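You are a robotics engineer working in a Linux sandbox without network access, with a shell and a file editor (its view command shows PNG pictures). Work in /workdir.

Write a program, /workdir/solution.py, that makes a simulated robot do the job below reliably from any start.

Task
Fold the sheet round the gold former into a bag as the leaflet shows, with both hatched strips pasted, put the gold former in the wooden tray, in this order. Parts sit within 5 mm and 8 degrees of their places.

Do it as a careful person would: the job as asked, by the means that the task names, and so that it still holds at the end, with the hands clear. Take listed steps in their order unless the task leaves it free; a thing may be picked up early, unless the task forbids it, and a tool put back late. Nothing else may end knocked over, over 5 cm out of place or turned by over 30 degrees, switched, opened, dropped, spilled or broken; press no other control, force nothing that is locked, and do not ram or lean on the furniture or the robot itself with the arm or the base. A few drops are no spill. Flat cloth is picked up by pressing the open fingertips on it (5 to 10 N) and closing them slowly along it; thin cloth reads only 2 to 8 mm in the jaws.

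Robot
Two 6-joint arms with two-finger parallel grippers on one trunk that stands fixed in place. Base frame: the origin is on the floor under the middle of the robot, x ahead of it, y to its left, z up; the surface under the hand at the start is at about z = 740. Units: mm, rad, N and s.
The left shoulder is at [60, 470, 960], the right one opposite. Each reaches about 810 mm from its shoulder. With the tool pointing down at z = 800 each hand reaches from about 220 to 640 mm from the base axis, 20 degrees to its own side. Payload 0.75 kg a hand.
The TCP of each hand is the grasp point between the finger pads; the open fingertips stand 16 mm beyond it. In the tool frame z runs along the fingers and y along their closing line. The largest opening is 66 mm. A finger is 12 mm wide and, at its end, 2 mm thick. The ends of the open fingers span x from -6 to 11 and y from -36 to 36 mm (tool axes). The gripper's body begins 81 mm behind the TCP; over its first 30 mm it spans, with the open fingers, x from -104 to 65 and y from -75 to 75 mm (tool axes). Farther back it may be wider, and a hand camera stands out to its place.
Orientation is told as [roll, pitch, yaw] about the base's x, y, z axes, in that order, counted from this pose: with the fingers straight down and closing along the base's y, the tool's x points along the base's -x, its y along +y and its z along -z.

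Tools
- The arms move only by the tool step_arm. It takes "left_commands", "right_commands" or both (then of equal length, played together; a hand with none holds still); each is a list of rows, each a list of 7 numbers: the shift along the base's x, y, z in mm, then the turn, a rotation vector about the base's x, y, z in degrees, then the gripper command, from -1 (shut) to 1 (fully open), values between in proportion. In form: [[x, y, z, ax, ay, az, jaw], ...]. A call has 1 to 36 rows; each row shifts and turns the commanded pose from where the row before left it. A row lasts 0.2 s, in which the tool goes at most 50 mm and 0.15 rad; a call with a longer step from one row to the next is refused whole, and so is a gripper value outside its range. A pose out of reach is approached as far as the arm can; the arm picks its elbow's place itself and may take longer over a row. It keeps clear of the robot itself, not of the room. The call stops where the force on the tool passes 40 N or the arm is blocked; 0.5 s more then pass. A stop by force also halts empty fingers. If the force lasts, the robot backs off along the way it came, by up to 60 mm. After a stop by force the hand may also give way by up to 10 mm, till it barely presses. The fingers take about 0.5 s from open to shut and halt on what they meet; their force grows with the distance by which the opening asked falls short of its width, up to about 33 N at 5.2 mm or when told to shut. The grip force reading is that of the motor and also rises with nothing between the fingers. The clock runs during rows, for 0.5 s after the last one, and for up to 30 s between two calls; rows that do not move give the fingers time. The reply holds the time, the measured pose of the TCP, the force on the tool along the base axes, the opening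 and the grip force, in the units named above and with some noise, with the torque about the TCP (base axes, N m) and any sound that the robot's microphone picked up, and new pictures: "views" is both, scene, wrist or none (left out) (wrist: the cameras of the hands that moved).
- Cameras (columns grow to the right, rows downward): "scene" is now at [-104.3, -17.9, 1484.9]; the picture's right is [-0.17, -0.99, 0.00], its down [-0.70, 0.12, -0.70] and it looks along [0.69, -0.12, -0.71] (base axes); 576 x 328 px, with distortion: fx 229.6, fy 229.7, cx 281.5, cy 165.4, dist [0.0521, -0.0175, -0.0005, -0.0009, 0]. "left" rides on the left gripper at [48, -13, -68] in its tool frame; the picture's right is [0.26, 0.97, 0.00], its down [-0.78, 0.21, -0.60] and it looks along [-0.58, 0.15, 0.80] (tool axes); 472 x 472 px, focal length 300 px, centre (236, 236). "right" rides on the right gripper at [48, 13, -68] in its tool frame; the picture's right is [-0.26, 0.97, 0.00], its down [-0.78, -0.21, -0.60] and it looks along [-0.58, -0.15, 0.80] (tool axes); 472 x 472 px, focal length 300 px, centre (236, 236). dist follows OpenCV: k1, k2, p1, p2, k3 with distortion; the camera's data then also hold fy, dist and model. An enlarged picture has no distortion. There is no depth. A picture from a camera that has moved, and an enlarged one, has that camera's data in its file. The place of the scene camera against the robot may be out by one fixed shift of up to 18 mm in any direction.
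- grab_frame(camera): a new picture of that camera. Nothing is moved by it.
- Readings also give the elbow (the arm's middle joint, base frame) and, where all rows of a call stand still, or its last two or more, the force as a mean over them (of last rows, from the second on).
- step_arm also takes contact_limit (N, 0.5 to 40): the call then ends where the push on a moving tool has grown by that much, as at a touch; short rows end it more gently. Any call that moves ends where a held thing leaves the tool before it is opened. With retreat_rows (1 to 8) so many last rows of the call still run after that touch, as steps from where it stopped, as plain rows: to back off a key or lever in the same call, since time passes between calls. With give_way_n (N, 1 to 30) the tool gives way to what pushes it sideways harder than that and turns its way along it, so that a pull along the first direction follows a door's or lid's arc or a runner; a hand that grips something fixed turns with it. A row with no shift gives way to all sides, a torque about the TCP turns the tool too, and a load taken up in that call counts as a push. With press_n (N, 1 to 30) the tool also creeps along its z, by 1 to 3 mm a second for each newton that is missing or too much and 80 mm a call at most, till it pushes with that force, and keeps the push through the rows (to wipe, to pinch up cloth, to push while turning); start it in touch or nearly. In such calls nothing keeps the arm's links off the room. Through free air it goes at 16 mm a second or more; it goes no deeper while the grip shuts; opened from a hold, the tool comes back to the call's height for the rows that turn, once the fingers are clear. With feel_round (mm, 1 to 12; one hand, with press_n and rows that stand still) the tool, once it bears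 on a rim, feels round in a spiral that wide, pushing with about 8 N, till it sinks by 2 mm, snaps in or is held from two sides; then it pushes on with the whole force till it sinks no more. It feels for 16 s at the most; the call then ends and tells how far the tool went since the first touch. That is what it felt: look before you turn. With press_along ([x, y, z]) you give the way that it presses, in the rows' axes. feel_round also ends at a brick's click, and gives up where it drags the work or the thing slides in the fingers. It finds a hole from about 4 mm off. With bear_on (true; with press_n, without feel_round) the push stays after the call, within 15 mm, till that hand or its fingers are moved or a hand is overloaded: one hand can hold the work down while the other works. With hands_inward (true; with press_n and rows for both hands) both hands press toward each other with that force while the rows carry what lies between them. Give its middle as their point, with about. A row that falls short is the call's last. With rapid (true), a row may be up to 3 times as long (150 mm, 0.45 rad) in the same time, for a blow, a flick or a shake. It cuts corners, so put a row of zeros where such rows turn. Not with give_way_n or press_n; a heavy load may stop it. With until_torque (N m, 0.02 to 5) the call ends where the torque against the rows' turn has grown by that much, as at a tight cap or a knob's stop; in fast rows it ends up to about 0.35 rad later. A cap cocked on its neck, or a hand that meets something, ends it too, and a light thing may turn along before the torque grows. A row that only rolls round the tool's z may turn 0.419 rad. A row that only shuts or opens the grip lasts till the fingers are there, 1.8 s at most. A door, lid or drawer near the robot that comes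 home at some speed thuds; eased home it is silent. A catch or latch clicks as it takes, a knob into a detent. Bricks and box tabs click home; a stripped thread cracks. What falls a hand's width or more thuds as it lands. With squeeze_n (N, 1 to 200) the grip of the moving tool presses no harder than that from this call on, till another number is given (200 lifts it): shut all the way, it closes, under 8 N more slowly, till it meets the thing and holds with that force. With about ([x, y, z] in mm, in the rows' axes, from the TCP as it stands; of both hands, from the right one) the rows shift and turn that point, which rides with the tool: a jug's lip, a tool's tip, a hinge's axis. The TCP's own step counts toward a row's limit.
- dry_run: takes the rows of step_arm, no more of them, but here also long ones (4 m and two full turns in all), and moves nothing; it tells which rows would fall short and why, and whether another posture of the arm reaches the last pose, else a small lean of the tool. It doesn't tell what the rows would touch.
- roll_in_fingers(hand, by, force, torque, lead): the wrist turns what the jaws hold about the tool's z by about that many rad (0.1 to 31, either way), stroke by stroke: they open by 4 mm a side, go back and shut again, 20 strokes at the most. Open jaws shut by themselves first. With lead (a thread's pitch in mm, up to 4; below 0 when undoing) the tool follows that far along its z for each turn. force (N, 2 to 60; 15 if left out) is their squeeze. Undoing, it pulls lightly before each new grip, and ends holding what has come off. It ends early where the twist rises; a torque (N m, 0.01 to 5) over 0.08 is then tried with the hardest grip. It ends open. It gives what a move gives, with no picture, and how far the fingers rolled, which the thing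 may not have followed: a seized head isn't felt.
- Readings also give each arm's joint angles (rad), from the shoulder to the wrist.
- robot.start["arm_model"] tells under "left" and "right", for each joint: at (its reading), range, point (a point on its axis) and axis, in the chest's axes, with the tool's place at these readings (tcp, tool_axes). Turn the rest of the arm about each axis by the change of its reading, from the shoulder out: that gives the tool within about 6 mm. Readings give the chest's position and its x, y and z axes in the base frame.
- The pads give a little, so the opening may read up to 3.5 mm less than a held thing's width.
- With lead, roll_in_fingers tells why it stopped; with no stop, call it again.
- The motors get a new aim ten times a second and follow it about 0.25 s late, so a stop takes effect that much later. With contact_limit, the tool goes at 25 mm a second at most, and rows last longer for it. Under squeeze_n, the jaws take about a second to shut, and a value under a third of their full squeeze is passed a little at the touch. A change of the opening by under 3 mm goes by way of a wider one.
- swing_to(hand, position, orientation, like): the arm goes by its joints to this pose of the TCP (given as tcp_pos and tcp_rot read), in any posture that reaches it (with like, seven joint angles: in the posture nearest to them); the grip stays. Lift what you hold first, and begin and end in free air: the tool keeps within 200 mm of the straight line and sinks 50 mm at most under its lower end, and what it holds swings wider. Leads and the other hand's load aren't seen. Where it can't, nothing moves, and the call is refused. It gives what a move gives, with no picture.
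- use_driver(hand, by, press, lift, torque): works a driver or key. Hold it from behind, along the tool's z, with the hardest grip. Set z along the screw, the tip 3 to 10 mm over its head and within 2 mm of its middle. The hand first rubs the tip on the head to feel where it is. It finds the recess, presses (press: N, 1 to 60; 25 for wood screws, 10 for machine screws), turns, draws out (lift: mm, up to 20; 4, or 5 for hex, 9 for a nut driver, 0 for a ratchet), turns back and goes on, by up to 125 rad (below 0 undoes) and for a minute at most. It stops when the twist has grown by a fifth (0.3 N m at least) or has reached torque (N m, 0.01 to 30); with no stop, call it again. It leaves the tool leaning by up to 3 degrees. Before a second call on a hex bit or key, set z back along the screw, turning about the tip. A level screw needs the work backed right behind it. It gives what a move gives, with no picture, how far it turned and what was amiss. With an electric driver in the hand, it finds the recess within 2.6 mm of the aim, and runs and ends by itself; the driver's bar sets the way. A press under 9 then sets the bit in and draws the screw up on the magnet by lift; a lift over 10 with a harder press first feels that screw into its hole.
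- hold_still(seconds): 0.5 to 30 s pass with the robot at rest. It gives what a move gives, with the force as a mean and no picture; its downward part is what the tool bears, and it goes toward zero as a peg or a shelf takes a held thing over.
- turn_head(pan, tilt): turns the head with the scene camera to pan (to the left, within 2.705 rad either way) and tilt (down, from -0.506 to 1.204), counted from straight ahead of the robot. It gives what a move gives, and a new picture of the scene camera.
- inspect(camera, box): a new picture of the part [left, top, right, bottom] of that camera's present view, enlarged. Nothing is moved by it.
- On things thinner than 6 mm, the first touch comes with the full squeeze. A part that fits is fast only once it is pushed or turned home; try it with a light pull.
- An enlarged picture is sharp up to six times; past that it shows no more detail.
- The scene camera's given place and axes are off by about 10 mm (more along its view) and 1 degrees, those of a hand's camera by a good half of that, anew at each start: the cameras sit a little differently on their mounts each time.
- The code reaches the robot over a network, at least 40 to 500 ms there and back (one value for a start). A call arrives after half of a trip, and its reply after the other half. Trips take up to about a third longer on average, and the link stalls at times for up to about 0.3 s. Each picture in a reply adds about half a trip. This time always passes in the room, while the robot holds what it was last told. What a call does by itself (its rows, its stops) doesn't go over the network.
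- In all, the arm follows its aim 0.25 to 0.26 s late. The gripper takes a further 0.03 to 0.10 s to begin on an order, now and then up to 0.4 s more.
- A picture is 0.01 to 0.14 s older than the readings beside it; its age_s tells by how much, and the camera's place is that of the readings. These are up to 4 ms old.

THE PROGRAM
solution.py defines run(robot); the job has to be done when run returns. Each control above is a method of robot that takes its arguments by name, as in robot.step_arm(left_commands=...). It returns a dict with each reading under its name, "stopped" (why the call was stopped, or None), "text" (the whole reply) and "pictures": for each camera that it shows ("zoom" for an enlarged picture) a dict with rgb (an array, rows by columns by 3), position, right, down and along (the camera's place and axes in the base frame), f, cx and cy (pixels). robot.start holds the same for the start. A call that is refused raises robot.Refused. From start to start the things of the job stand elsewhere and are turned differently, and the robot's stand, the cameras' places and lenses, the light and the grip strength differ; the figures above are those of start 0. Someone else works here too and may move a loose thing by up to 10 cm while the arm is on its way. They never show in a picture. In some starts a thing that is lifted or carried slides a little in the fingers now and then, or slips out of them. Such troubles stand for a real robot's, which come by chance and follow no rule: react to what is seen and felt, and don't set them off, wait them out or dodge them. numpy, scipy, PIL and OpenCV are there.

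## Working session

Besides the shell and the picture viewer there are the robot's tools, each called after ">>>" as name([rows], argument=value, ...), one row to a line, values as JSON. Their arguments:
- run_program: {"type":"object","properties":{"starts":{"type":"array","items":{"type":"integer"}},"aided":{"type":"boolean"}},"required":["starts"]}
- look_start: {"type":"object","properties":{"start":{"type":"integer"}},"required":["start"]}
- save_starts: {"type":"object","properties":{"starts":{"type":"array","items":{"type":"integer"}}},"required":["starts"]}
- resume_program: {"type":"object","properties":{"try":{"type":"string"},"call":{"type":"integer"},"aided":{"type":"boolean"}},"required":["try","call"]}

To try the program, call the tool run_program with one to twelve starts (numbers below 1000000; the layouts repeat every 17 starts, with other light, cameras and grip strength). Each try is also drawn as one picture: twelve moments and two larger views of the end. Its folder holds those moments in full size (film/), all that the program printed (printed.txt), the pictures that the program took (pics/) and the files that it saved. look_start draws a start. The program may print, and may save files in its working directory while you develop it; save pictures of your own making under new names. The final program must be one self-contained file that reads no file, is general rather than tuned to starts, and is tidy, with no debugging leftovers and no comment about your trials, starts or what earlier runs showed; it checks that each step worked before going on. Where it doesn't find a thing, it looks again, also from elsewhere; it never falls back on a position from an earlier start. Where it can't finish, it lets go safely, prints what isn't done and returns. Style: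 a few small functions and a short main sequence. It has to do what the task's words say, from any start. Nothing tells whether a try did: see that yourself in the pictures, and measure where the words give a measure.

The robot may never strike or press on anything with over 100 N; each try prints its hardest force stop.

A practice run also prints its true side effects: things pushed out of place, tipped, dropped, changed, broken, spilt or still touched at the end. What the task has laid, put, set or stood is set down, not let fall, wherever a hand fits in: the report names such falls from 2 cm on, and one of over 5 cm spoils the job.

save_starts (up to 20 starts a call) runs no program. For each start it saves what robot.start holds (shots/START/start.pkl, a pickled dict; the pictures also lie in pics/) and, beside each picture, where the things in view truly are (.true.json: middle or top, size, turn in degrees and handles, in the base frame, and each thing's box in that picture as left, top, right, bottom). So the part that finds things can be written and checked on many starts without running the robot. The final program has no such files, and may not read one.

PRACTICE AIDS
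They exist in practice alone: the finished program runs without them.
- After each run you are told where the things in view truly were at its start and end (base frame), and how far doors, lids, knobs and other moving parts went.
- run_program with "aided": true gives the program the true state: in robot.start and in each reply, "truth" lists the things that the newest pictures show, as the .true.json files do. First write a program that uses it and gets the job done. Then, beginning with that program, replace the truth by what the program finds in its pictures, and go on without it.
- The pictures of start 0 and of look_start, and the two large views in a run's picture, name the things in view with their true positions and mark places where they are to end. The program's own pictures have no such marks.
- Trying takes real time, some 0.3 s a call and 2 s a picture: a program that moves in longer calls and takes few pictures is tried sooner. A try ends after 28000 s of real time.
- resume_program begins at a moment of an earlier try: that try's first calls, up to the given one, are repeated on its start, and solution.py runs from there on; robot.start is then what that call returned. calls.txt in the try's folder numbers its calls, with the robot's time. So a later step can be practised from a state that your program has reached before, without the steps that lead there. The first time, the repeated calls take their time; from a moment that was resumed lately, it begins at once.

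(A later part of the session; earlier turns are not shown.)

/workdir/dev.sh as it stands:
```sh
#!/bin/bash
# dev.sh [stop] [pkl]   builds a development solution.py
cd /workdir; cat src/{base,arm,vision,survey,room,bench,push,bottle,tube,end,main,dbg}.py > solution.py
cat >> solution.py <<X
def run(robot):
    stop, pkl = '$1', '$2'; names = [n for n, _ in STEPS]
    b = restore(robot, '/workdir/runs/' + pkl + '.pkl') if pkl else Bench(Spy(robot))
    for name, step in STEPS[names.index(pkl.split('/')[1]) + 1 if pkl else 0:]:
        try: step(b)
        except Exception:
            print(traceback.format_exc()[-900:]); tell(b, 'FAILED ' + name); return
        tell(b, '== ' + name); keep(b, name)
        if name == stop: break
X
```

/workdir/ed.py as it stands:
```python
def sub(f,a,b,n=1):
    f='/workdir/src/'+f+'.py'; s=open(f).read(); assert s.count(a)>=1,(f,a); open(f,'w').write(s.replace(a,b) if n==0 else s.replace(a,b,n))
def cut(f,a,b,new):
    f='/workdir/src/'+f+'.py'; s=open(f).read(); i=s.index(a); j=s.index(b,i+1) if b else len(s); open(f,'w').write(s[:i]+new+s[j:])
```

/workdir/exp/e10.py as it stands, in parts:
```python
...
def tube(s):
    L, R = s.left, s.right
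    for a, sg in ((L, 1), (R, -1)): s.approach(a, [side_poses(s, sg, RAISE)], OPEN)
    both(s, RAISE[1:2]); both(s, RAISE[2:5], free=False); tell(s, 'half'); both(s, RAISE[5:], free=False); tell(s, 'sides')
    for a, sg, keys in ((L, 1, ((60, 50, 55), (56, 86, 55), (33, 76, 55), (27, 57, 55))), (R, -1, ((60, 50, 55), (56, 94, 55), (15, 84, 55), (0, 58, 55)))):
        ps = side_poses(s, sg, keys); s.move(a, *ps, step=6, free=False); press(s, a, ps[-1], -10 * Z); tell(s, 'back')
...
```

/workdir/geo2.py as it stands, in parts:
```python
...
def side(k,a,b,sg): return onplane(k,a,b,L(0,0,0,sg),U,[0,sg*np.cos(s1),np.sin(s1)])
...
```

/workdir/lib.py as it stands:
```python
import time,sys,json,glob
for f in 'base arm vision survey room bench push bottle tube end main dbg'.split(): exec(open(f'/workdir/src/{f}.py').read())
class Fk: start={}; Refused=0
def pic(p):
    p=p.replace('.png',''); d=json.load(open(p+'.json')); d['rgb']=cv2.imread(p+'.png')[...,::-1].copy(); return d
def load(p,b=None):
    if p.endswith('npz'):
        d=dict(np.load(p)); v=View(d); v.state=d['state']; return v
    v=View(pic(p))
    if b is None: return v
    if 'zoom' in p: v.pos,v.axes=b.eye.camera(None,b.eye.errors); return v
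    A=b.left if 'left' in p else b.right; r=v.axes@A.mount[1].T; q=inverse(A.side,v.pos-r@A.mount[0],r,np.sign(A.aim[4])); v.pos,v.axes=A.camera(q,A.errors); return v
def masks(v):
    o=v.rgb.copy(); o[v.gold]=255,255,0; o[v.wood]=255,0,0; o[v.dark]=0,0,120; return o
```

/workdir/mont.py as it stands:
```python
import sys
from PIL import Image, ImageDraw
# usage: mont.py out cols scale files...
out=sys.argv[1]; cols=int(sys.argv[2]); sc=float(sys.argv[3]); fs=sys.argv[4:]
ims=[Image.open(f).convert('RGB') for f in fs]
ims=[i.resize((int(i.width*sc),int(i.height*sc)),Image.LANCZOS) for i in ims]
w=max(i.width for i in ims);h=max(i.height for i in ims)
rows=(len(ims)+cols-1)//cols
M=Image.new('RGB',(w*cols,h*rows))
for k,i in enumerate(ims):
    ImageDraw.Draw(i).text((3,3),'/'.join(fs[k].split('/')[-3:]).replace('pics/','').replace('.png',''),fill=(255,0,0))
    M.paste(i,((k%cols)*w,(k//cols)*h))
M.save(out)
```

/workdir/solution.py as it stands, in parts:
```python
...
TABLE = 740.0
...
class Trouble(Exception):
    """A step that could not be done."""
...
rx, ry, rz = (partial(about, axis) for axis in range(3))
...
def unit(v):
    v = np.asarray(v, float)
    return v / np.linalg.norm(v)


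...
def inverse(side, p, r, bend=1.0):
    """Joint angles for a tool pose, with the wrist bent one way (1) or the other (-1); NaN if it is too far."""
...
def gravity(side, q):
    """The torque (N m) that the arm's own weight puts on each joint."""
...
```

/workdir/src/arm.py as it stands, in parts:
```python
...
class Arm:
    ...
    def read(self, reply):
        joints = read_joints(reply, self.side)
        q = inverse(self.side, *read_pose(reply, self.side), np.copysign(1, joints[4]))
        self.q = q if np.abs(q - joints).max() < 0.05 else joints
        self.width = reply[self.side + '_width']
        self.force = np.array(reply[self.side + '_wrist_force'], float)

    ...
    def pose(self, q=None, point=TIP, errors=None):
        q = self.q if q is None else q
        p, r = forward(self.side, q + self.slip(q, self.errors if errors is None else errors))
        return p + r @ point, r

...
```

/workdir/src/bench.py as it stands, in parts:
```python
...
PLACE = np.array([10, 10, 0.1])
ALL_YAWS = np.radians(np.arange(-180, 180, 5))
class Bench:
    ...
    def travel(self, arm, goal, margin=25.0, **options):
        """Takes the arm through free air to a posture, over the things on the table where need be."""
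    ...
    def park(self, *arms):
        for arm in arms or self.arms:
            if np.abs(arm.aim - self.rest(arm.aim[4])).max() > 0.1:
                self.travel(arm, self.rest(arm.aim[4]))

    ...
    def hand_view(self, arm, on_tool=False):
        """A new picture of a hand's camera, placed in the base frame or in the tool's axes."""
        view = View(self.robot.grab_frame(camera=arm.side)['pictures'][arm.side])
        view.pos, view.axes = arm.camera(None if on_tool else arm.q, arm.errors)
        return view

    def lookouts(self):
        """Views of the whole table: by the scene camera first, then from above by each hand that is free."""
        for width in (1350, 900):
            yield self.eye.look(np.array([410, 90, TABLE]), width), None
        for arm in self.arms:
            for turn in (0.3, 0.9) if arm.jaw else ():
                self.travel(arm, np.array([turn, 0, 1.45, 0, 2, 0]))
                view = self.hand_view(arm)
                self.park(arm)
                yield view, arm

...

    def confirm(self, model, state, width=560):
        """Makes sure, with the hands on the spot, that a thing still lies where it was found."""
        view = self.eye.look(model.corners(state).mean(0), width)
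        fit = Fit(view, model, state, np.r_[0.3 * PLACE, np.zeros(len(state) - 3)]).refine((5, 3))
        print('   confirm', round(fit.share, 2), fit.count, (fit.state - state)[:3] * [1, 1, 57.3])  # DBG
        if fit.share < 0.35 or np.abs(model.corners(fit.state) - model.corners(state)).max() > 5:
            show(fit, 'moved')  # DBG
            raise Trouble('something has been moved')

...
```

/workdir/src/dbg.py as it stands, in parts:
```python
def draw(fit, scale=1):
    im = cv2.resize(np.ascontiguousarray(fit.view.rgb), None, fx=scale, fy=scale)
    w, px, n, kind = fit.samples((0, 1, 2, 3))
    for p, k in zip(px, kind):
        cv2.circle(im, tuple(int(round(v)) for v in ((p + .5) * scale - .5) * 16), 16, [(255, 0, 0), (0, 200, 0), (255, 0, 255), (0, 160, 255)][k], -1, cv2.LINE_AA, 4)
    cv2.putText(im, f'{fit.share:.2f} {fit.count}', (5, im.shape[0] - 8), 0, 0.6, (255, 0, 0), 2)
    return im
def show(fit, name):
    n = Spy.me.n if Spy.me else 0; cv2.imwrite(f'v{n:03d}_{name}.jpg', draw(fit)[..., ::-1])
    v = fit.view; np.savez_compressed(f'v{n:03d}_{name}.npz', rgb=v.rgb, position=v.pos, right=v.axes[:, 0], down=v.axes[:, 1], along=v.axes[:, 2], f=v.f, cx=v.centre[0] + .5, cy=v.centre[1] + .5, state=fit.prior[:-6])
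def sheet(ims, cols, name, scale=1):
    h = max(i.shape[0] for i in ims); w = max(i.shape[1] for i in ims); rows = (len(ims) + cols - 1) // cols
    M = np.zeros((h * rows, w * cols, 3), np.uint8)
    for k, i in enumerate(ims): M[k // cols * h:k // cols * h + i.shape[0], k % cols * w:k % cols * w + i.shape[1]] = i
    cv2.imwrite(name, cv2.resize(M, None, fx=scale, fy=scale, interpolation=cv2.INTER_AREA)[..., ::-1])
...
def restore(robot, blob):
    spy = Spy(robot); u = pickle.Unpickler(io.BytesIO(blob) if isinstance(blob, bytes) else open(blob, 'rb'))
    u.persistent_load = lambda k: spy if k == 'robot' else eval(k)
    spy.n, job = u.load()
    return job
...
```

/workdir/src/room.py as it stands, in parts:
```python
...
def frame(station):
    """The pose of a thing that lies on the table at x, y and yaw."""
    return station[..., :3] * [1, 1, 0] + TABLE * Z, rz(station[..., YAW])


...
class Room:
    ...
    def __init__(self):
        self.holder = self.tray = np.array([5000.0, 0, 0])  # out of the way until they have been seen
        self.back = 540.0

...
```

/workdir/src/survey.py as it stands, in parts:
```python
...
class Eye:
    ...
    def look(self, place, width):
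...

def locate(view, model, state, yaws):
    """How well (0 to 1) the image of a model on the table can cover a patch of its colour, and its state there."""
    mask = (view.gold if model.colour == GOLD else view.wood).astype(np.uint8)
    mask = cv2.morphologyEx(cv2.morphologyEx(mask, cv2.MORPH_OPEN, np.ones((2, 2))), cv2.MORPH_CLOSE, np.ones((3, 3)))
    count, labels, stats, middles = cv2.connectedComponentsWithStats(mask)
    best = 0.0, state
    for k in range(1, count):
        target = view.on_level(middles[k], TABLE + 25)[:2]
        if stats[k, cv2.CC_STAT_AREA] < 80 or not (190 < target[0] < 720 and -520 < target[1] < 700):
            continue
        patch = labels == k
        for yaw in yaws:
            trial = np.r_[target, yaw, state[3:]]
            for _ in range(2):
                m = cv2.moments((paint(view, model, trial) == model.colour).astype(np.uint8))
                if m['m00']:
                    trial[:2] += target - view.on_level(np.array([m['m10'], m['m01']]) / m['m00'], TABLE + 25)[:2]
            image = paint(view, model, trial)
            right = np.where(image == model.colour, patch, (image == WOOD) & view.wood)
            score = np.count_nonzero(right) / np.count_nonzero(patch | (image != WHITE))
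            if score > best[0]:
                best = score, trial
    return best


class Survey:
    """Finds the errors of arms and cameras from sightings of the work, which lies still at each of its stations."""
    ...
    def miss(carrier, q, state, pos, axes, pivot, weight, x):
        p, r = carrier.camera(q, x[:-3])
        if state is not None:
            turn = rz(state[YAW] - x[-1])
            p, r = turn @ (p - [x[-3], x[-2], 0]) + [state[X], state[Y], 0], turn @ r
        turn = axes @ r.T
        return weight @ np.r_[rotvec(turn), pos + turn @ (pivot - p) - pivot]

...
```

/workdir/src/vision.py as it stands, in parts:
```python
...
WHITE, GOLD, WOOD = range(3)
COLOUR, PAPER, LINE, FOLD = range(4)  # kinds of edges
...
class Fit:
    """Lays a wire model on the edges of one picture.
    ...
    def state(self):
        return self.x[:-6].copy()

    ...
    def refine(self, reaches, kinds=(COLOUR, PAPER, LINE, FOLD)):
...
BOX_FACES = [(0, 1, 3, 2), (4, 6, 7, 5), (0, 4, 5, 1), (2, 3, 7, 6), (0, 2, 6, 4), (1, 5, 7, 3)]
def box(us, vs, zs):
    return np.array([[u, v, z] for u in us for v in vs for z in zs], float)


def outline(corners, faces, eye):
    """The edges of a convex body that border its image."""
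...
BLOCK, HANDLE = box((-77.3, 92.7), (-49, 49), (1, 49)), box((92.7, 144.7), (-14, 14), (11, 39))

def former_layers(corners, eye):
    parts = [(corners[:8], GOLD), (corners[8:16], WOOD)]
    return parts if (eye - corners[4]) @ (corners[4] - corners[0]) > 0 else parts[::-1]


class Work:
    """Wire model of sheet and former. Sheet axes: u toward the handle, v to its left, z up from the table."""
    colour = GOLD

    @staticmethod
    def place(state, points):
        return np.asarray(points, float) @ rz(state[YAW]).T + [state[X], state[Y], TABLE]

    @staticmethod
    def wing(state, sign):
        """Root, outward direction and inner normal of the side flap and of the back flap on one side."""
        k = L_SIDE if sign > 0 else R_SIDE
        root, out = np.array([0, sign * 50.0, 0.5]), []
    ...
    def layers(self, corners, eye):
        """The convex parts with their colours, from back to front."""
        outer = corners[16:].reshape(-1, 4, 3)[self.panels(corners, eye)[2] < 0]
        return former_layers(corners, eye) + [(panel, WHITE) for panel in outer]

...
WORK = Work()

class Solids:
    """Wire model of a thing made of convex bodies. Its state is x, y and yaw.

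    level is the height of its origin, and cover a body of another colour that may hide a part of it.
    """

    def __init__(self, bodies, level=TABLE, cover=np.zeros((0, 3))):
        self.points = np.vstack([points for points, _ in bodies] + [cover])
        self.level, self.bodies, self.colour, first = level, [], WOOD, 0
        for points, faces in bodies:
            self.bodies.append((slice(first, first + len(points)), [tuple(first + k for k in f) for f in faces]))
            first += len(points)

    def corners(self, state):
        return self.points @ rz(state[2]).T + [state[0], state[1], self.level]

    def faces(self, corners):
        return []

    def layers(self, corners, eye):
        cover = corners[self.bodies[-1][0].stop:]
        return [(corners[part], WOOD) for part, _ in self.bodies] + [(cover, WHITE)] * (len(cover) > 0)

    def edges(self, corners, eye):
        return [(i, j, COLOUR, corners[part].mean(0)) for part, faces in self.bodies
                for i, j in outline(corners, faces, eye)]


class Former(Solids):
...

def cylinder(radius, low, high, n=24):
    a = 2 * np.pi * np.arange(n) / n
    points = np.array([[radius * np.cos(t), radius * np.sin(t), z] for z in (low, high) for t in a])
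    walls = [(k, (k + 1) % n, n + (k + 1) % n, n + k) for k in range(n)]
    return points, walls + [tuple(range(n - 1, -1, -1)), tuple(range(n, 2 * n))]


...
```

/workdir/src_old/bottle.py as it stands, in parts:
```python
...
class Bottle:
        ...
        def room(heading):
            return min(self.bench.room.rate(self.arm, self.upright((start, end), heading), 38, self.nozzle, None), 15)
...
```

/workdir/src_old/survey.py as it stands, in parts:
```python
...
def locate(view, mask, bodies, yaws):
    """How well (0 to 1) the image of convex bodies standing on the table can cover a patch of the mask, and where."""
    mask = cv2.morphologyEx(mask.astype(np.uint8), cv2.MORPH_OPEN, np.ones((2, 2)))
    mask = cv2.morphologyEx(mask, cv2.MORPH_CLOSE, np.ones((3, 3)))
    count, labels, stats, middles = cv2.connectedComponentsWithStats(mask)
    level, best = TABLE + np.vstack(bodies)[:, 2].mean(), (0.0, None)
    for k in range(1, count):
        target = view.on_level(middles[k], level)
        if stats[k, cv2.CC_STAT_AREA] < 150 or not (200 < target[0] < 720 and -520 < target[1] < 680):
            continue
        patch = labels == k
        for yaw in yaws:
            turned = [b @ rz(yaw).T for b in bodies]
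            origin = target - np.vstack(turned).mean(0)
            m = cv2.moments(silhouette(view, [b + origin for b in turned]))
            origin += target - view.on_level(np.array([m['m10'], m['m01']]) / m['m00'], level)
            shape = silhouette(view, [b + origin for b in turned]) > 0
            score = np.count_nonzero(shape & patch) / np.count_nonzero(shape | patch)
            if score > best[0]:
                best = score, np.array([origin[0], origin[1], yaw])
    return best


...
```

View /workdir/pics/m1.png

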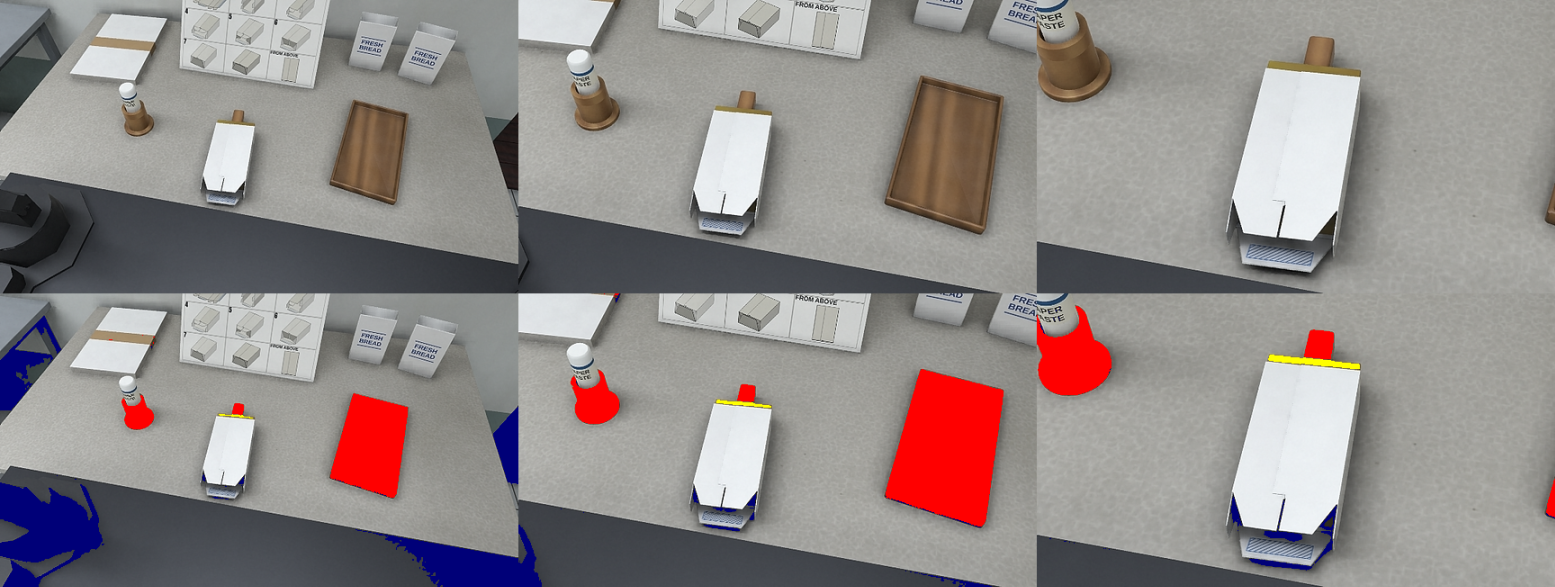

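```bash
cd /workdir && python - <<'E'
from ed import *
cut('vision','class Solids','def cylinder','''class Solids:
    """Wire model of a thing made of convex bodies (points, faces, colour), to be found by the colour of the first.

    Its state is x, y and yaw; level is the height of its origin.
    """

    def __init__(self, *bodies, level=TABLE):
        self.points = np.vstack([body[0] for body in bodies])
        self.level, self.bodies, self.colour, first = level, [], bodies[0][2], 0
        for points, faces, colour in bodies:
            self.bodies.append((slice(first, first + len(points)), [tuple(first + k for k in f) for f in faces], colour))
            first += len(points)

    def corners(self, state):
        return self.points @ rz(state[2]).T + [state[0], state[1], self.level]

    def faces(self, corners):
        return [corners[list(f)] for _, faces, colour in self.bodies if colour != self.colour for f in faces]

    def layers(self, corners, eye):
        return back_to_front([(corners[part], colour) for part, _, colour in self.bodies], eye)

    def edges(self, corners, eye):
        return [(i, j, COLOUR, corners[part].mean(0)) for part, faces, colour in self.bodies if colour == self.colour
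                for i, j in outline(corners, faces, eye)]


''')
cut('vision','def cylinder',None,'''def cylinder(radius, low, high, colour, n=24):
    a = 2 * np.pi * np.arange(n) / n
    points = np.array([[radius * np.cos(t), radius * np.sin(t), z] for z in (low, high) for t in a])
    walls = [(k, (k + 1) % n, n + (k + 1) % n, n + k) for k in range(n)]
    return points, walls + [tuple(range(n - 1, -1, -1)), tuple(range(n, 2 * n))], colour


FINGER = np.array([[x[k], y[k], (-30, 16.1)[k]] for x in ((-18, -1.9), (17.6, 8.2))
                   for y in ((37.7, 33.4), (55, 35.2)) for k in (0, 1)])
FINGERS = Solids((FINGER, BOX_FACES, None), (FINGER[[2, 3, 0, 1, 6, 7, 4, 5]] * [1, -1, 1], BOX_FACES, None), level=0)
FORMER = Solids((BLOCK, BOX_FACES, GOLD), (HANDLE, BOX_FACES, WOOD))
WRAPPED_FORMER = Solids((box((81.5, 92.7), (-49, 49), (1, 49)), BOX_FACES, GOLD), (HANDLE, BOX_FACES, WOOD),
                        (box((-80, 81.5), (-50, 50), (0, 50)), BOX_FACES, WHITE))
TRAY = Solids((box((-145, 145), (-75, 75), (0, 20)), BOX_FACES, WOOD))
HOLDER = Solids(cylinder(40, 0, 7, WOOD), cylinder(29, 7, 74, WOOD), cylinder(19, 74, 144, WHITE))
''')
cut('vision','def former_layers','class Work:','''def back_to_front(parts, eye):
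    return sorted(parts, key=lambda part: -np.linalg.norm(part[0].mean(0) - eye))


''')
sub('vision','return former_layers(corners, eye) + [(panel, WHITE) for panel in outer]','return back_to_front([(corners[:8], GOLD), (corners[8:16], WOOD)], eye) + [(panel, WHITE) for panel in outer]')
sub('vision','''    colour = GOLD

''','\n')
cut('bench','    def lookouts','    def confirm','''    def lookouts(self, state):
        """Views of a thing's last place and of the whole table by the scene camera, then by each hand that is free."""
        if state[X] > 0:
            yield self.eye.look(frame(state)[0], 700), None
        for width in (1350, 900):
            yield self.eye.look(np.array([410, 90, TABLE]), width), None
        for arm in self.arms:
            for turn in (0.3, 0.9) if arm.jaw or arm.width < 10 else ():
                self.travel(arm, np.array([turn, 0, 1.45, 0, 2, 0]))
                view = self.hand_view(arm)
                self.park(arm)
                yield view, arm

    def search(self, name, model, state, yaws=ALL_YAWS, width=560, rough=None):
        """Finds a thing anywhere on the table, by a rough model first if one is given. Returns the fit."""
        spread = np.r_[PLACE * [1, 1, len(yaws) > 1], np.zeros(len(state) - 3)]
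        for view, arm in self.lookouts(state):
            score, guess = locate(view, rough or model, yaws)
            print('   search', name, round(score, 2), guess[:3] * [1, 1, 57.3], end='')  # DBG
            if score > 0.35:
                guess = np.r_[guess, state[3:]]
                close = self.eye.look(frame(guess)[0] + 30 * Z, width)
                for v in (close, view) if arm else (close,):
                    fit = Fit(v, model, guess, spread).refine((16, 8), (COLOUR,)).refine((10, 5, 3))
                    print(' fit', round(fit.share, 2), fit.count, fit.state[:3] * [1, 1, 57.3]); show(fit, name)  # DBG
                    if fit.share > 0.35:
                        return fit
        raise Trouble(f'the {name} is not to be seen')

    def find_holder(self):
        self.room.holder = self.search('holder', HOLDER, self.room.holder, [0], 400).state

    def find_tray(self):
        self.room.tray = self.search('tray', TRAY, self.room.tray, ALL_YAWS[18:54]).state

    def find_work(self):
        fit = self.search('sheet', WORK, self.work, rough=WRAPPED_FORMER if self.work[R_BACK] > 1 else FORMER)
        self.work = fit.state
        return fit

''')
sub('room','np.array([5000.0, 0, 0])','np.array([-500.0, 0, 0])')
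sub('survey','def locate(view, model, state, yaws)','def locate(view, model, yaws)')
sub('survey','best = 0.0, state','best = 0.0, np.zeros(3)')
sub('survey','np.r_[target, yaw, state[3:]]','np.r_[target, yaw]')
sub('survey','and its state there.','and where.')
E
cat > t.py <<'E'
exec(open('lib.py').read())
b=restore(Fk(),'runs/048_start0/tube.pkl'); P=sorted(glob.glob('runs/048_start0/pics/*.png'))[-8:]; ims=[]
for p in P:
    v=load(p,b); t=time.time(); out=[]
    for m,y in ((WRAPPED_FORMER,ALL_YAWS),(HOLDER,[0]),(TRAY,ALL_YAWS[18:54])):
        s,g=locate(v,m,y); out+=[round(s,2),g*[1,1,57.3]]
        if m is WRAPPED_FORMER and s>.3: f=Fit(v,WORK,np.r_[g,b.work[3:]],np.r_[PLACE,np.zeros(12)]).refine((16,8),(COLOUR,)).refine((10,5,3)); out+=[round(f.share,2),f.state[:3]*[1,1,57.3]]; ims.append(draw(f))
    print(p[-13:],*out,round(time.time()-t,1))
sheet(ims[-3:],3,'pics/m1.png',0.9)
E
python t.py
```

```text
/171_zoom.png 0.0 [0. 0. 0.] 0.87 [419.7 427.9   0. ] 0.94 [ 462.1 -191.   -10. ] 0.1
/172_zoom.png 0.72 [352.8 152.4   5. ] 0.67 [353.6 157.9   2.9] 0.91 [420.7 428.8   0. ] 0.96 [ 462.1 -190.   -10. ] 0.2
/175_left.png 0.0 [0. 0. 0.] 0.79 [454.8 421.8   0. ] 0.07 [464.3 424.1  20. ] 0.1
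/178_left.png 0.7 [383.7 127.4   5. ] 0.53 [376.5 131.4   3.1] 0.81 [443.4 403.7   0. ] 0.78 [ 532.1 -240.2  -15. ] 0.3
183_right.png 0.0 [0. 0. 0.] 0.44 [ 562.2 -220.6    0. ] 0.28 [ 572.3 -214.1   45. ] 0.1
186_right.png 0.58 [373.  179.4   5. ] 0.74 [369.  177.3   3.5] 0.22 [502.4 198.2   0. ] 0.96 [ 473.3 -171.6  -10. ] 0.2
/188_zoom.png 0.82 [352.6 154.4   5. ] 0.61 [353.5 157.9   3. ] 0.93 [420.6 429.4   0. ] 0.18 [418.3 458.4 -65. ] 0.2
/190_zoom.png 0.8 [353.3 153.3   5. ] 0.65 [353.4 157.9   2.9] 0.93 [421.2 429.8   0. ] 0.36 [398.2 503.6 -65. ] 0.3
```

View /workdir/pics/m1.png

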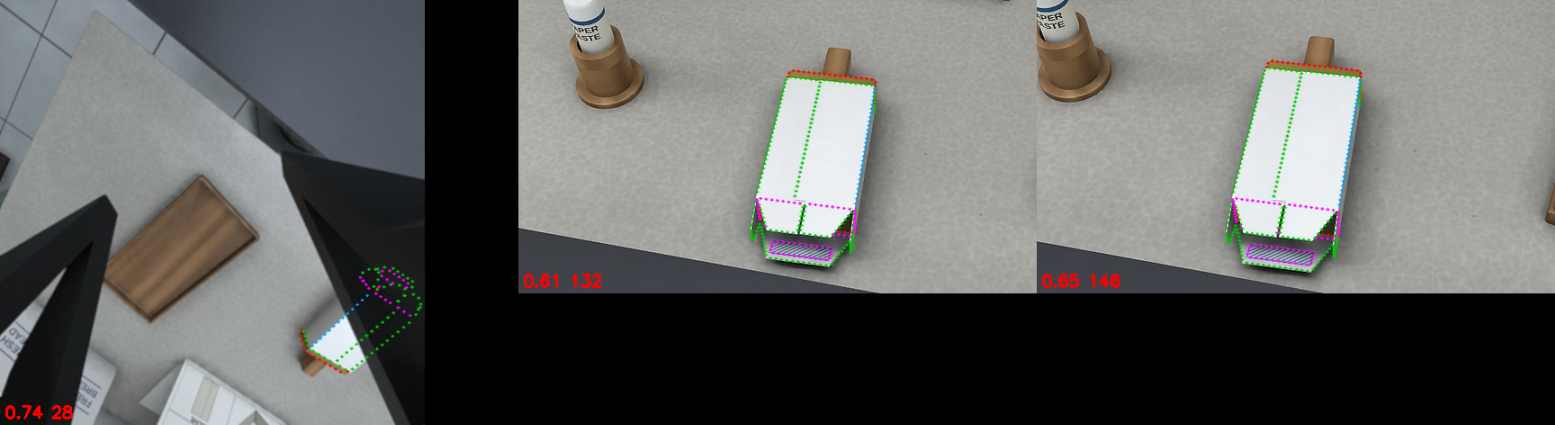

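```bash
cd /workdir && cat > t.py <<'E'
exec(open('lib.py').read())
np.set_printoptions(precision=2)
b=restore(Fk(),'runs/048_start0/tube.pkl'); S=b.survey
for used,m in S.sightings:
    c,q,state,pos,axes,pivot,w=m.args
    if q is None: continue
    r=Survey.miss(c,q,state,pos,axes,pivot,np.eye(6),S.x[used]); R=c.pose(q)[1]; print(c.side[0],q,'rot',r[:3]@R*57.3,'shift',r[3:],round(float(np.sum(m(S.x[used])**2))),gravity(c.side,q)[1:5])
for a in b.arms: print(a.errors[:6]*57.3,a.errors[6]*57.3,a.errors[7:10]*57.3,a.errors[10:])
st=b.work.copy(); st[:3]=353.5,157.9,np.radians(2.9)
for p,A in (('178_left',b.left),('186_right',b.right)):
    v0=load(f'runs/048_start0/pics/{p}'); r=v0.axes@A.mount[1].T; q=inverse(A.side,v0.pos-r@A.mount[0],r,1); print(q, np.sign(A.aim[4]), pic(f'runs/048_start0/pics/{p}').get('age_s'),gravity(A.side,q))
    v=load(f'runs/048_start0/pics/{p}',b); g=np.r_[locate(v,WRAPPED_FORMER,ALL_YAWS)[1],st[3:]]; g=Fit(v,WORK,g,np.r_[PLACE,np.zeros(12)]).refine((16,8),(COLOUR,)).refine((10,5,3)).state
    a,c=[unit(WORK.place(s,(85,0,49))-v.pos) for s in (g,st)]; print(np.cross(a,c)@A.pose(q)[1]*57.3)
E
python t.py
```

```text
l [ 1.49 -0.18  2.37 -0.78  0.97  2.33] rot [ 0.03 -0.15  0.18] shift [-0.29 -0.13 -0.22] 1 [ 3.    2.91  0.32 -0.1 ]
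l [ 0.83 -0.11  2.46 -0.4   0.33  1.93] rot [-0.46  0.62 -0.19] shift [1.95 0.14 1.39] 5 [3.31 2.8  0.06 0.27]
l [ 0.86  0.12  1.68 -0.07  1.27  1.94] rot [ 0.43 -0.02  0.04] shift [-1.71  0.46 -0.35] 2 [5.31 3.42 0.04 0.04]
l [ 0.96 -0.47  2.76 -0.98  0.42  0.  ] rot [0.13 0.19 0.06] shift [ 0.18 -0.01  0.62] 1 [1.34 2.99 0.17 0.08]
l [-0.35 -0.2   2.65  1.17  0.94  2.66] rot [-0.35  0.04  0.03] shift [-0.91 -0.23 -1.01] 1 [ 2.28  2.31 -0.32 -0.32]
l [ 0.53 -0.61  2.72  0.25  0.46 -0.78] rot [ 0.07 -0.19  0.03] shift [0.21 0.16 0.08] 2 [ 0.94  3.33 -0.06  0.34]
l [-0.08 -0.05  2.4   0.96  1.09 -0.65] rot [ 0.16 -0.08  0.11] shift [-0.75  0.32 -0.66] 1 [ 3.32  2.43 -0.35 -0.3 ]
l [ 0.39  0.1   2.06  0.41  0.86 -2.79] rot [ 0.64  1.14 -0.23] shift [-3.11 -1.58  2.14] 17 [ 4.74  2.99 -0.17  0.05]
l [ 0.33 -0.24  2.74  1.42  0.39 -1.7 ] rot [-0.41  0.32 -0.25] shift [-0.58 -0.5   1.14] 5 [ 2.18  2.43 -0.15 -0.15]
l [-0.42 -0.21  2.74  1.12  0.96 -2.77] rot [ 0.   -0.15 -0.12] shift [0.19 0.43 0.02] 2 [ 1.94  2.02 -0.29 -0.36]
r [ 1.51  0.68  1.23 -0.85  0.7   2.58] rot [ 0.29 -0.05 -0.11] shift [0.11 1.26 0.32] 2 [8.29 3.66 0.31 0.18]
r [ 1.53  0.87  0.75 -0.61  1.05  2.31] rot [0.12 0.03 0.02] shift [0.67 0.49 0.14] 1 [9.05 3.78 0.34 0.24]
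r [ 1.49  0.65  1.26 -0.8   0.93 -0.05] rot [-0.39 -0.01 -0.03] shift [ 0.69 -0.1   1.06] 2 [8.03 3.54 0.37 0.09]
r [ 1.25  0.69  1.32 -0.12  0.35  1.23] rot [0.33 0.33 0.11] shift [0.26 0.65 1.52] 3 [8.26 3.62 0.03 0.47]
r [ 1.41  0.95  0.55 -0.37  1.29  0.56] rot [-0.01  0.27  0.09] shift [0.73 0.83 0.49] 2 [9.17 3.69 0.23 0.22]
r [1.1  0.48 1.52 0.56 0.5  0.18] rot [0.02 0.27 0.19] shift [0.91 0.02 0.94] 1 [ 7.34  3.58 -0.16  0.32]
r [ 1.01  1.02  0.52  0.42  1.21 -0.22] rot [ 0.2  -0.11  0.03] shift [-1.08 -0.   -0.11] 2 [ 9.35  3.73 -0.26  0.24]
r [ 0.81  0.7   1.44  1.25  0.87 -0.81] rot [ 0.   -0.25 -0.1 ] shift [-0.89 -0.5  -0.71] 3 [ 7.92  3.21 -0.41 -0.16]
r [ 0.85  0.92  0.77  0.63  1.05 -2.22] rot [-0.43  0.38  0.1 ] shift [-0.26 -1.14  3.95] 13 [ 9.13  3.72 -0.34  0.2 ]
r [ 1.    0.51  1.6   0.76  0.33 -2.12] rot [ 0.21 -0.26 -0.11] shift [-0.07  0.43 -0.65] 5 [ 7.35  3.44 -0.13  0.29]
[-0.83 -0.08  0.17  1.61  1.74  2.22] -0.002165189905310387 [-0.3   0.52 -0.09] [  3.53  -5.59 -10.67]
[ 0.03 -0.13 -0.09  0.8   0.76  0.66] 0.008757320222165865 [-0.07 -0.46  0.16] [ 5.35  8.96 -2.58]
[ 0.89  0.01  1.44  0.    2.   -0.01] -1.0 0.031 [ 0.    4.45  3.24 -0.   -0.21  0.  ]
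[ 0.38  3.54 -1.  ]
[ 0.9  -0.    1.45 -0.    2.   -0.  ] -1.0 0.051 [ 0.    4.39  3.24  0.   -0.21  0.  ]
[ 0.11  1.49 -0.21]
```

```bash
cd /workdir && sed -i 's/def load(p,b=None)/def load(p,b=None,bend=1)/; s/np.sign(A.aim\[4\])/bend/' lib.py && ./dev.sh
```

```text
(no output)
```

>>> run_program(starts=[1], aided=true)

```text
start 1: the program ran to its end; ended at 705 s after 273 calls; force stops 0; side effects: bg former is still touched; picture: runs/049_start1/film.png
truly, at the start (base frame, mm): white scored sheet middle [397.0, 165.0, 740.0], turned -63.0 degrees; gold former middle [427.0, 180.0, 765.0], turned -63.0 degrees; tray top [438.0, -116.0, 745.0], turned -68.0 degrees; paste bottle middle [430.0, 430.0, 821.0], turned -90.0 degrees; white scored sheet left back flap middle [340.0, 279.0, 760.0], turned to 6.4 degrees (shut 90.0, open 0.0); white scored sheet left side flap middle [364.0, 232.0, 745.0], turned to 11.4 degrees (shut 90.0, open 0.0); white scored sheet left point flap middle [254.0, 234.0, 759.0], turned to -0.0 degrees (shut 90.0, open 0.0); white scored sheet right point flap middle [369.0, 8.0, 759.0], turned to -0.0 degrees (shut 90.0, open 0.0); white scored sheet left tuck flap middle [281.0, 190.0, 745.0], turned to -0.0 degrees (shut 90.0, open 0.0); white scored sheet right tuck flap middle [349.0, 56.0, 746.0], turned to -0.0 degrees (shut 90.0, open 0.0); white scored sheet bottom flap middle [305.0, 118.0, 748.0], turned to 19.9 degrees (shut 90.0, open 0.0); white scored sheet right side flap middle [432.0, 98.0, 746.0], turned to 11.4 degrees (shut 90.0, open 0.0); white scored sheet right back flap middle [456.0, 50.0, 760.0], turned to 6.4 degrees (shut 90.0, open 0.0); wooden tray middle [438.0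, -116.0, 750.0], turned -68.0 degrees; leaflet middle [738.0, 136.0, 873.0], turned -89.0 degrees
truly, at the end (base frame, mm): gold former middle [349.0, 59.0, 765.0], turned 180.0 degrees; wooden tray middle [438.0, -117.0, 750.0], turned -68.0 degrees; white scored sheet left back flap middle [368.0, 91.0, 790.0], turned to 89.5 degrees (shut 90.0, open 0.0); white scored sheet right back flap middle [330.0, 91.0, 791.0], turned to 90.5 degrees (shut 90.0, open 0.0); white scored sheet right side flap middle [300.0, 91.0, 766.0], turned to 90.4 degrees (shut 90.0, open 0.0); white scored sheet left side flap middle [399.0, 90.0, 766.0], turned to 91.3 degrees (shut 90.0, open 0.0); paste bottle middle [282.0, 419.0, 759.0], turned 12.0 degrees; white scored sheet bottom flap middle [350.0, 195.0, 748.0], turned to 19.7 degrees (shut 90.0, open 0.0); banded paper ream middle [740.0, 610.0, 751.0], turned 2.0 degrees; leaflet middle [738.0, 136.0, 873.0], turned -89.0 degrees
truly, parts that move: white scored sheet left back flap turns from 90 (shut) to 0 (open) degrees: 6.4 at the start, 6.4 to 89.5 on the way, 89.5 at the end; white scored sheet left side flap turns from 90 (shut) to 0 (open) degrees: 11.4 at the start, 11.4 to 91.5 on the way, 91.3 at the end; white scored sheet left point flap turns from 90 (shut) to 0 (open) degrees: -0 at the start, -0 to 90.6 on the way, 77 at the end; white scored sheet right point flap turns from 90 (shut) to 0 (open) degrees: -0 at the start, -0 to 90.6 on the way, 77.5 at the end; white scored sheet left tuck flap turns from 90 (shut) to 0 (open) degrees: -0 at the start, -0 to 89.9 on the way, 83.3 at the end; white scored sheet right tuck flap turns from 90 (shut) to 0 (open) degrees: -0 at the start, -0 to 89.9 on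 the way, 83.8 at the end; white scored sheet bottom flap turns from 90 (shut) to 0 (open) degrees: 19.9 at the start, 19.7 to 19.9 on the way, 19.7 at the end; white scored sheet right side flap turns from 90 (shut) to 0 (open) degrees: 11.4 at the start, 8.3 to 90.4 on the way, 90.4 at the end
-78.6 -46.2  26.4] (197)
   end fit 0.64 197 [-0.   0.  -0.1] [-0.7  1.2 -1.4]
seen 75 t=568 LS=91 LB=90 RS=90 RB=91 LT=74 RT=83 LP=0 RP=0 B=20 | sheet [-0.4  3.   1. ] 1 t0 | former [-1.1  2.6  1. ] 1 t0  (201)
pressed 9 t=578 LS=91 LB=90 RS=90 RB=91 LT=90 RT=80 LP=91 RP=0 B=20 | sheet [0.5 2.6 1. ] 1 t0 | former [-1.2  3.1  1. ] 1 t0 tip [-80.1  26.6  45.9] (206)
   end fit 0.73 197 [ 0.2  0.4 -0. ] [-0.3  1.   0.6]
seen 42 t=582 LS=91 LB=90 RS=90 RB=90 LT=84 RT=76 LP=80 RP=0 B=20 | sheet [-0.1  3.3  1. ] 1 t0 | former [-0.8  3.8  0. ] 1 t0  (210)
pressed 13 t=592 LS=91 LB=90 RS=90 RB=90 LT=83 RT=90 LP=76 RP=91 B=20 | sheet [-0.4  3.2  1. ] 1 t0 | former [-1.1  2.7  1. ] 1 t0 tip [-79.7 -24.   46.3] (215)
   end fit 0.65 218 [ 0.1  0.2 -0.1] [-1.   0.9 -0.7]
seen 75 t=596 LS=91 LB=90 RS=90 RB=90 LT=83 RT=84 LP=76 RP=78 B=20 | sheet [0.5 3.3 1. ] 1 t0 | former [-0.1  3.   0. ] 1 t0  (219)
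== flaps t=603 LS=91 LB=90 RS=90 RB=90 LT=83 RT=84 LP=76 RP=78 B=20 | sheet [0.5 3.3 1. ] 1 t0 | former [-0.1  3.   0. ] 1 t0  (221)
KEPT flaps call 222 t 604.2
   search holder 0.92 [428.5 426.8   0. ] fit 0.61 59 [430.5 429.6   0. ]
   band [418.4 432.1 859. ]
   band [421.2 432.7 859. ]
   nozzle [44.3  0.8 67.4] [28.5  0.1 49.4] [-7.   3.4 -4.4]
   nozzle [45.   0.1 66.8] [28.5  0.1 49.4] [-3.   7.6 -3.9]
   nozzle [45.1  0.1 66.7] [28.5  0.1 49.4] [-3.6  8.6 -3.3]
   nozzle [44.5  0.5 67.3] [28.5  0.1 49.4] [-8.  3. -4.]
   blue [18. 18. 18. 18. 18. 18.] [19. 19. 19. 19. 18. 19.] [1 1 1 1 1 1]
   nozzle [45.   0.2 66.9] [28.5  0.1 49.4] [-3.1  8.3 -4. ]
   nozzle [45.2  0.  66.7] [28.5  0.1 49.4] [-3.9  8.8 -3.7]
   nozzle [44.8  0.5 67. ] [28.5  0.1 49.4] [-8.1  3.2 -4.4]
   blue [17. 18. 18. 17. 18. 18.] [19. 19. 19. 19. 18. 19.] [1 1 1 1 1 1]
   nozzle [45.   0.2 66.9] [28.5  0.1 49.4] [-3.1  8.8 -3.1]
   nozzle [45.1  0.1 66.8] [28.5  0.1 49.4] [-3.8  8.2 -3.1]
   nozzle [44.6  0.7 67.2] [28.5  0.1 49.4] [-7.9  3.6 -4.3]
   blue [18. 18. 18. 18. 18. 18.] [19. 19. 19. 19. 19. 19.] [1 1 1 1 1 1]
   nozzle [44.7  0.6 67.2] [28.5  0.1 49.4] [-7.4  2.5 -3.9]
SOUND 271 heard: thud
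Traceback (most recent call last):
  File "solution.py", line 1756, in run
    try: step(b)
         ~~~~^^^
  File "solution.py", line 1371, in paste
    raise Trouble(f'the {name} strip takes no paste')
<run_path>.Trouble: the bottom strip takes no paste

FAILED pasted2 t=705 LS=91 LB=90 RS=90 RB=90 LT=83 RT=84 LP=77 RP=78 B=20 | sheet [1.6 2.3 0. ] 1 t0 | former [0.9 2.  0. ] 1 t0  (273)
```

```bash
cd /workdir; sed -n '1,/pressed 12/p' runs/049_start1/printed.txt | grep -v KEPT | sed -E 's/ (LT|RT|LP|RP)=-?0//g' | cut -c1-250; python mont.py pics/m1.png 4 0.8 runs/049_start1/v*flap*.jpg $(ls runs/049_start1/pics/*left.png | tail -13 | head -4)
```

```text
   search holder 0.85 [425.3 433.9   0. ] fit 0.38 37 [429.5 437.9   0. ]
   search tray 0.88 [440.  -95.3  25. ] fit 0.49 59 [ 437.  -100.5   22.1]
   search sheet 0.84 [398.3 176.6  25. ] fit 0.42 181 [400.5 180.6  27.3]
0.42 [ 4.9 -3.3 -3.9] 0.59 [14.3 14.5 -6.1] 0.9 [28.8  8.4 -5.1] 0.78 [-1.1  0.4 -3.5] 0.81 [-2.8 -0.1  1.9] 0.81 [-0.7 -1.5 -0.2] 0.84 [-0.1  0.1  1.1] 0.89 [0.2 0.  0.7] 0.86 [ 2.4 -1.6  2.4] 0.84 [0.9 1.5 0. ] fingers 0.88
   search sheet 0.92 [403.  172.4  25. ] fit 0.88 375 [402.7 174.   27.9]
0.86 [ 33.7 -11.4   2.1] 0.81 [-3.3  2.5  4.7] 0.86 [ 0.9  1.7 -1.4] 0.85 [2.4 2.9 4.4] 0.88 [-1.7  0.2 -0.1] 0.95 [0.2 0.3 0.7] 0.91 [ 1.  -0.  -0.2] 0.91 [-0.5 -0.4 -0.5] 0.8 [ 0.4  0.1 -2.3] 0.86 [ 0.8 -0.2 -0.7] fingers 0.85
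   search sheet 0.92 [394.7 162.3  25. ] fit 0.88 378 [393.9 164.1  26.3]
== ready t=174 LS=11 LB=6 RS=11 RB=6 B=20 | sheet [ 3.1 -0.5  0. ] 1 t0 | former [ 3.  -0.4  0. ] 1 t0  (44)
   search holder 0.94 [428.2 427.3   0. ] fit 0.62 61 [430.5 429.6   0. ]
   search tray 0.95 [ 431.8 -119.1   20. ] fit 0.54 62 [ 430.1 -117.3   21.4]
   search sheet 0.92 [394.8 162.3  25. ] fit 0.88 378 [393.9 164.1  26.3]
   stations 20.0 20
   plan 2 [339.4 139.5  14.3] [29.1  8.   5.   2. ]
   confirm 0.9 385 [ 0.1 -0.   0. ]
   pushed by left to [397.6 154.3  14.3]
   search sheet 0.95 [398.3 153.8  15. ] fit 0.95 410 [398.8 155.2  14.1]
   plan 1 [340.6 140.6  14.1] [0.9 0.  0.  6. ]
   confirm 0.95 414 [ 0.   0.1 -0. ]
   pushed by left to [340.6 140.6  14.1]
   search sheet 0.95 [342.1 138.1  15. ] fit 0.94 410 [341.8 139.   15.1]
== laid t=223 LS=12 LB=6 RS=12 RB=6 B=20 | sheet [ 3.1 -0.8  0. ] 1 t0 | former [ 2.6 -0.4  0. ] -0 t0  (68)
   search holder 0.93 [428.3 427.2   0. ] fit 0.62 61 [430.5 429.6   0. ]
   band [430.  428.5 859. ]
   band [430.9 428.  859. ]
   nozzle [43.6  0.8 73.4] [28.6  0.1 49.3] [ 0.2 -0.7  0.5]
   nozzle [46.6 -0.3 71.9] [29.9 -0.3 48.5] [-3.5  1.   1.4]
   nozzle [46.  -0.  72.2] [29.7 -0.1 48.7] [-3.3 -0.9  1.1]
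   nozzle [45.5  0.5 72.7] [29.7 -0.1 48.7] [-0.1 -0.6  0.8]
   blue [ 0.  0.  0.  0.  0.  0.  0. -0.  0.  0.  0.  0.  0.  0. -0.  0.] [19. 19. 18. 19. 19. 18. 19. 19. 18. 18. 19. 18. 19. 19. 18. 18.] [1 1 1 1 1 1 1 1 1 1 1 1 1 1 1 1]
   nozzle [45.2  0.8 73. ] [29.7 -0.1 48.7] [ 0.1 -0.4  0.1]
== pasted t=284 LS=12 LB=6 RS=11 RB=5 B=20 | sheet [ 3.1 -0.8  0. ] 1 t0 | former [ 2.6 -0.4  0. ] -0 t0  (97)
   confirm 0.96 383 [-0.3 -0.2 -0.1]
raised t=320 LS=91 LB=8 RS=89 RB=7 B=20 | sheet [3.3 0.2 0. ] 1 t0 | former [3.8 0.3 0. ] -0 t0  (107)
released t=325 LS=48 LB=8 RS=47 RB=7 B=20 | sheet [3.3 0.2 0. ] 1 t0 | former [3.8 0.3 0. ] -0 t0  (109)
sides t=353 LS=89 LB=7 RS=85 RB=7 B=20 | sheet [3.6 1.2 0. ] 1 t0 | former [3.8 0.3 0. ] 1 t0  (115)
back t=359 LS=92 LB=89 RS=85 RB=7 B=20 | sheet [3.6 1.2 0. ] 1 t0 | former [3.8 0.3 0. ] 1 t0  (118)
back t=366 LS=91 LB=89 RS=90 RB=91 B=20 | sheet [3.6 1.2 0. ] 1 t0 | former [3.8 0.3 0. ] 1 t0  (121)
== tube t=393 LS=92 LB=89 RS=90 RB=91 B=20 | sheet [3.6 1.2 0. ] 1 t0 | former [3.8 0.3 0. ] 1 t0  (128)
   search tray 0.95 [ 432.  -119.2   20. ] fit 0.55 64 [ 430.9 -119.3   20.5]
   search sheet 0.8 [341.9 138.7  15. ] fit 0.76 133 [343.  139.8  15. ]
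   stations 17.625966453942315 5
   plan 3 [340.7 101.9 -87. ] [ 0.  7.  5. 11.]
   confirm 0.71 126 [-0.1  0.1  0.1]
   pushed by left to [326.2  88.  -51. ]
   search sheet 0.79 [327.2  63.  -40. ] fit 0.73 179 [322.8  62.1 -39.3]
   plan 2 [337.2 105.7 -87.4] [2.4 8.  1.  8. ]
   confirm 0.63 102 [-0.1  0.2  0.1]
   pushed by left to [373.5 123.9 -39.3]
   search sheet 0.74 [377.7 123.3 -40. ] fit 0.75 188 [373.6 122.  -39.4]
   plan 1 [337.2 103.8 -87.4] [0. 0. 5. 8.]
   confirm 0.74 184 [-0.1  0.  -0.1]
   pushed by left to [337.2 103.8 -87.4]
   search sheet 0.79 [322.6  89.  -80. ] fit 0.62 151 [322.9  91.6 -78.7]
   plan 2 [346.  113.7 -90.7] [0. 0. 3. 2.]
   confirm 0.65 121 [ 0.1 -0.1 -0.1]
   pushed by left to [345.8  93.7 -90.7]
   search sheet 0.84 [344.2  90.2 -90. ] fit 0.62 145 [347.2  92.8 -91.1]
== turned t=505 LS=91 LB=89 RS=90 RB=91 B=20 | sheet [-1.3  3.8  0. ] 1 t0 | former [-0.9  3.4  0. ] 1 t0  (169)
   confirm 0.66 150 [-0.1  0.1 -0. ]
== held t=525 LS=91 LB=89 RS=90 RB=91 B=20 | sheet [-1.3  3.8  1. ] 0 t0 | former [-0.9  3.4  0. ] 0 t0  (179)
pressed 8 t=543 LS=91 LB=90 RS=90 RB=91 LT=86 B=20 | sheet [0.3 3.9 1. ] 0 t0 | former [-1.3  3.7  0. ] 0 t0 tip [-79.2  45.   25.8] (186)
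   end fit 0.71 140 [0.5 0.3 0.2] [-1.  -0.1  1.2]
seen 27 t=548 LS=91 LB=90 RS=90 RB=90 LT=79 B=20 | sheet [-0.5  3.5  0. ] 0 t0 | former [-1.2  4.2  0. ] 0 t0  (190)
pressed 12 t=564 LS=91 LB=90 RS=90 RB=90 LT=78 RT=86 B=20 | sheet [0.3 3.5 2. ] 1 t1 | former [-0.3  2.9  1. ] 1 t1 tip [-78.6 -46.2  26.4] (197)
```

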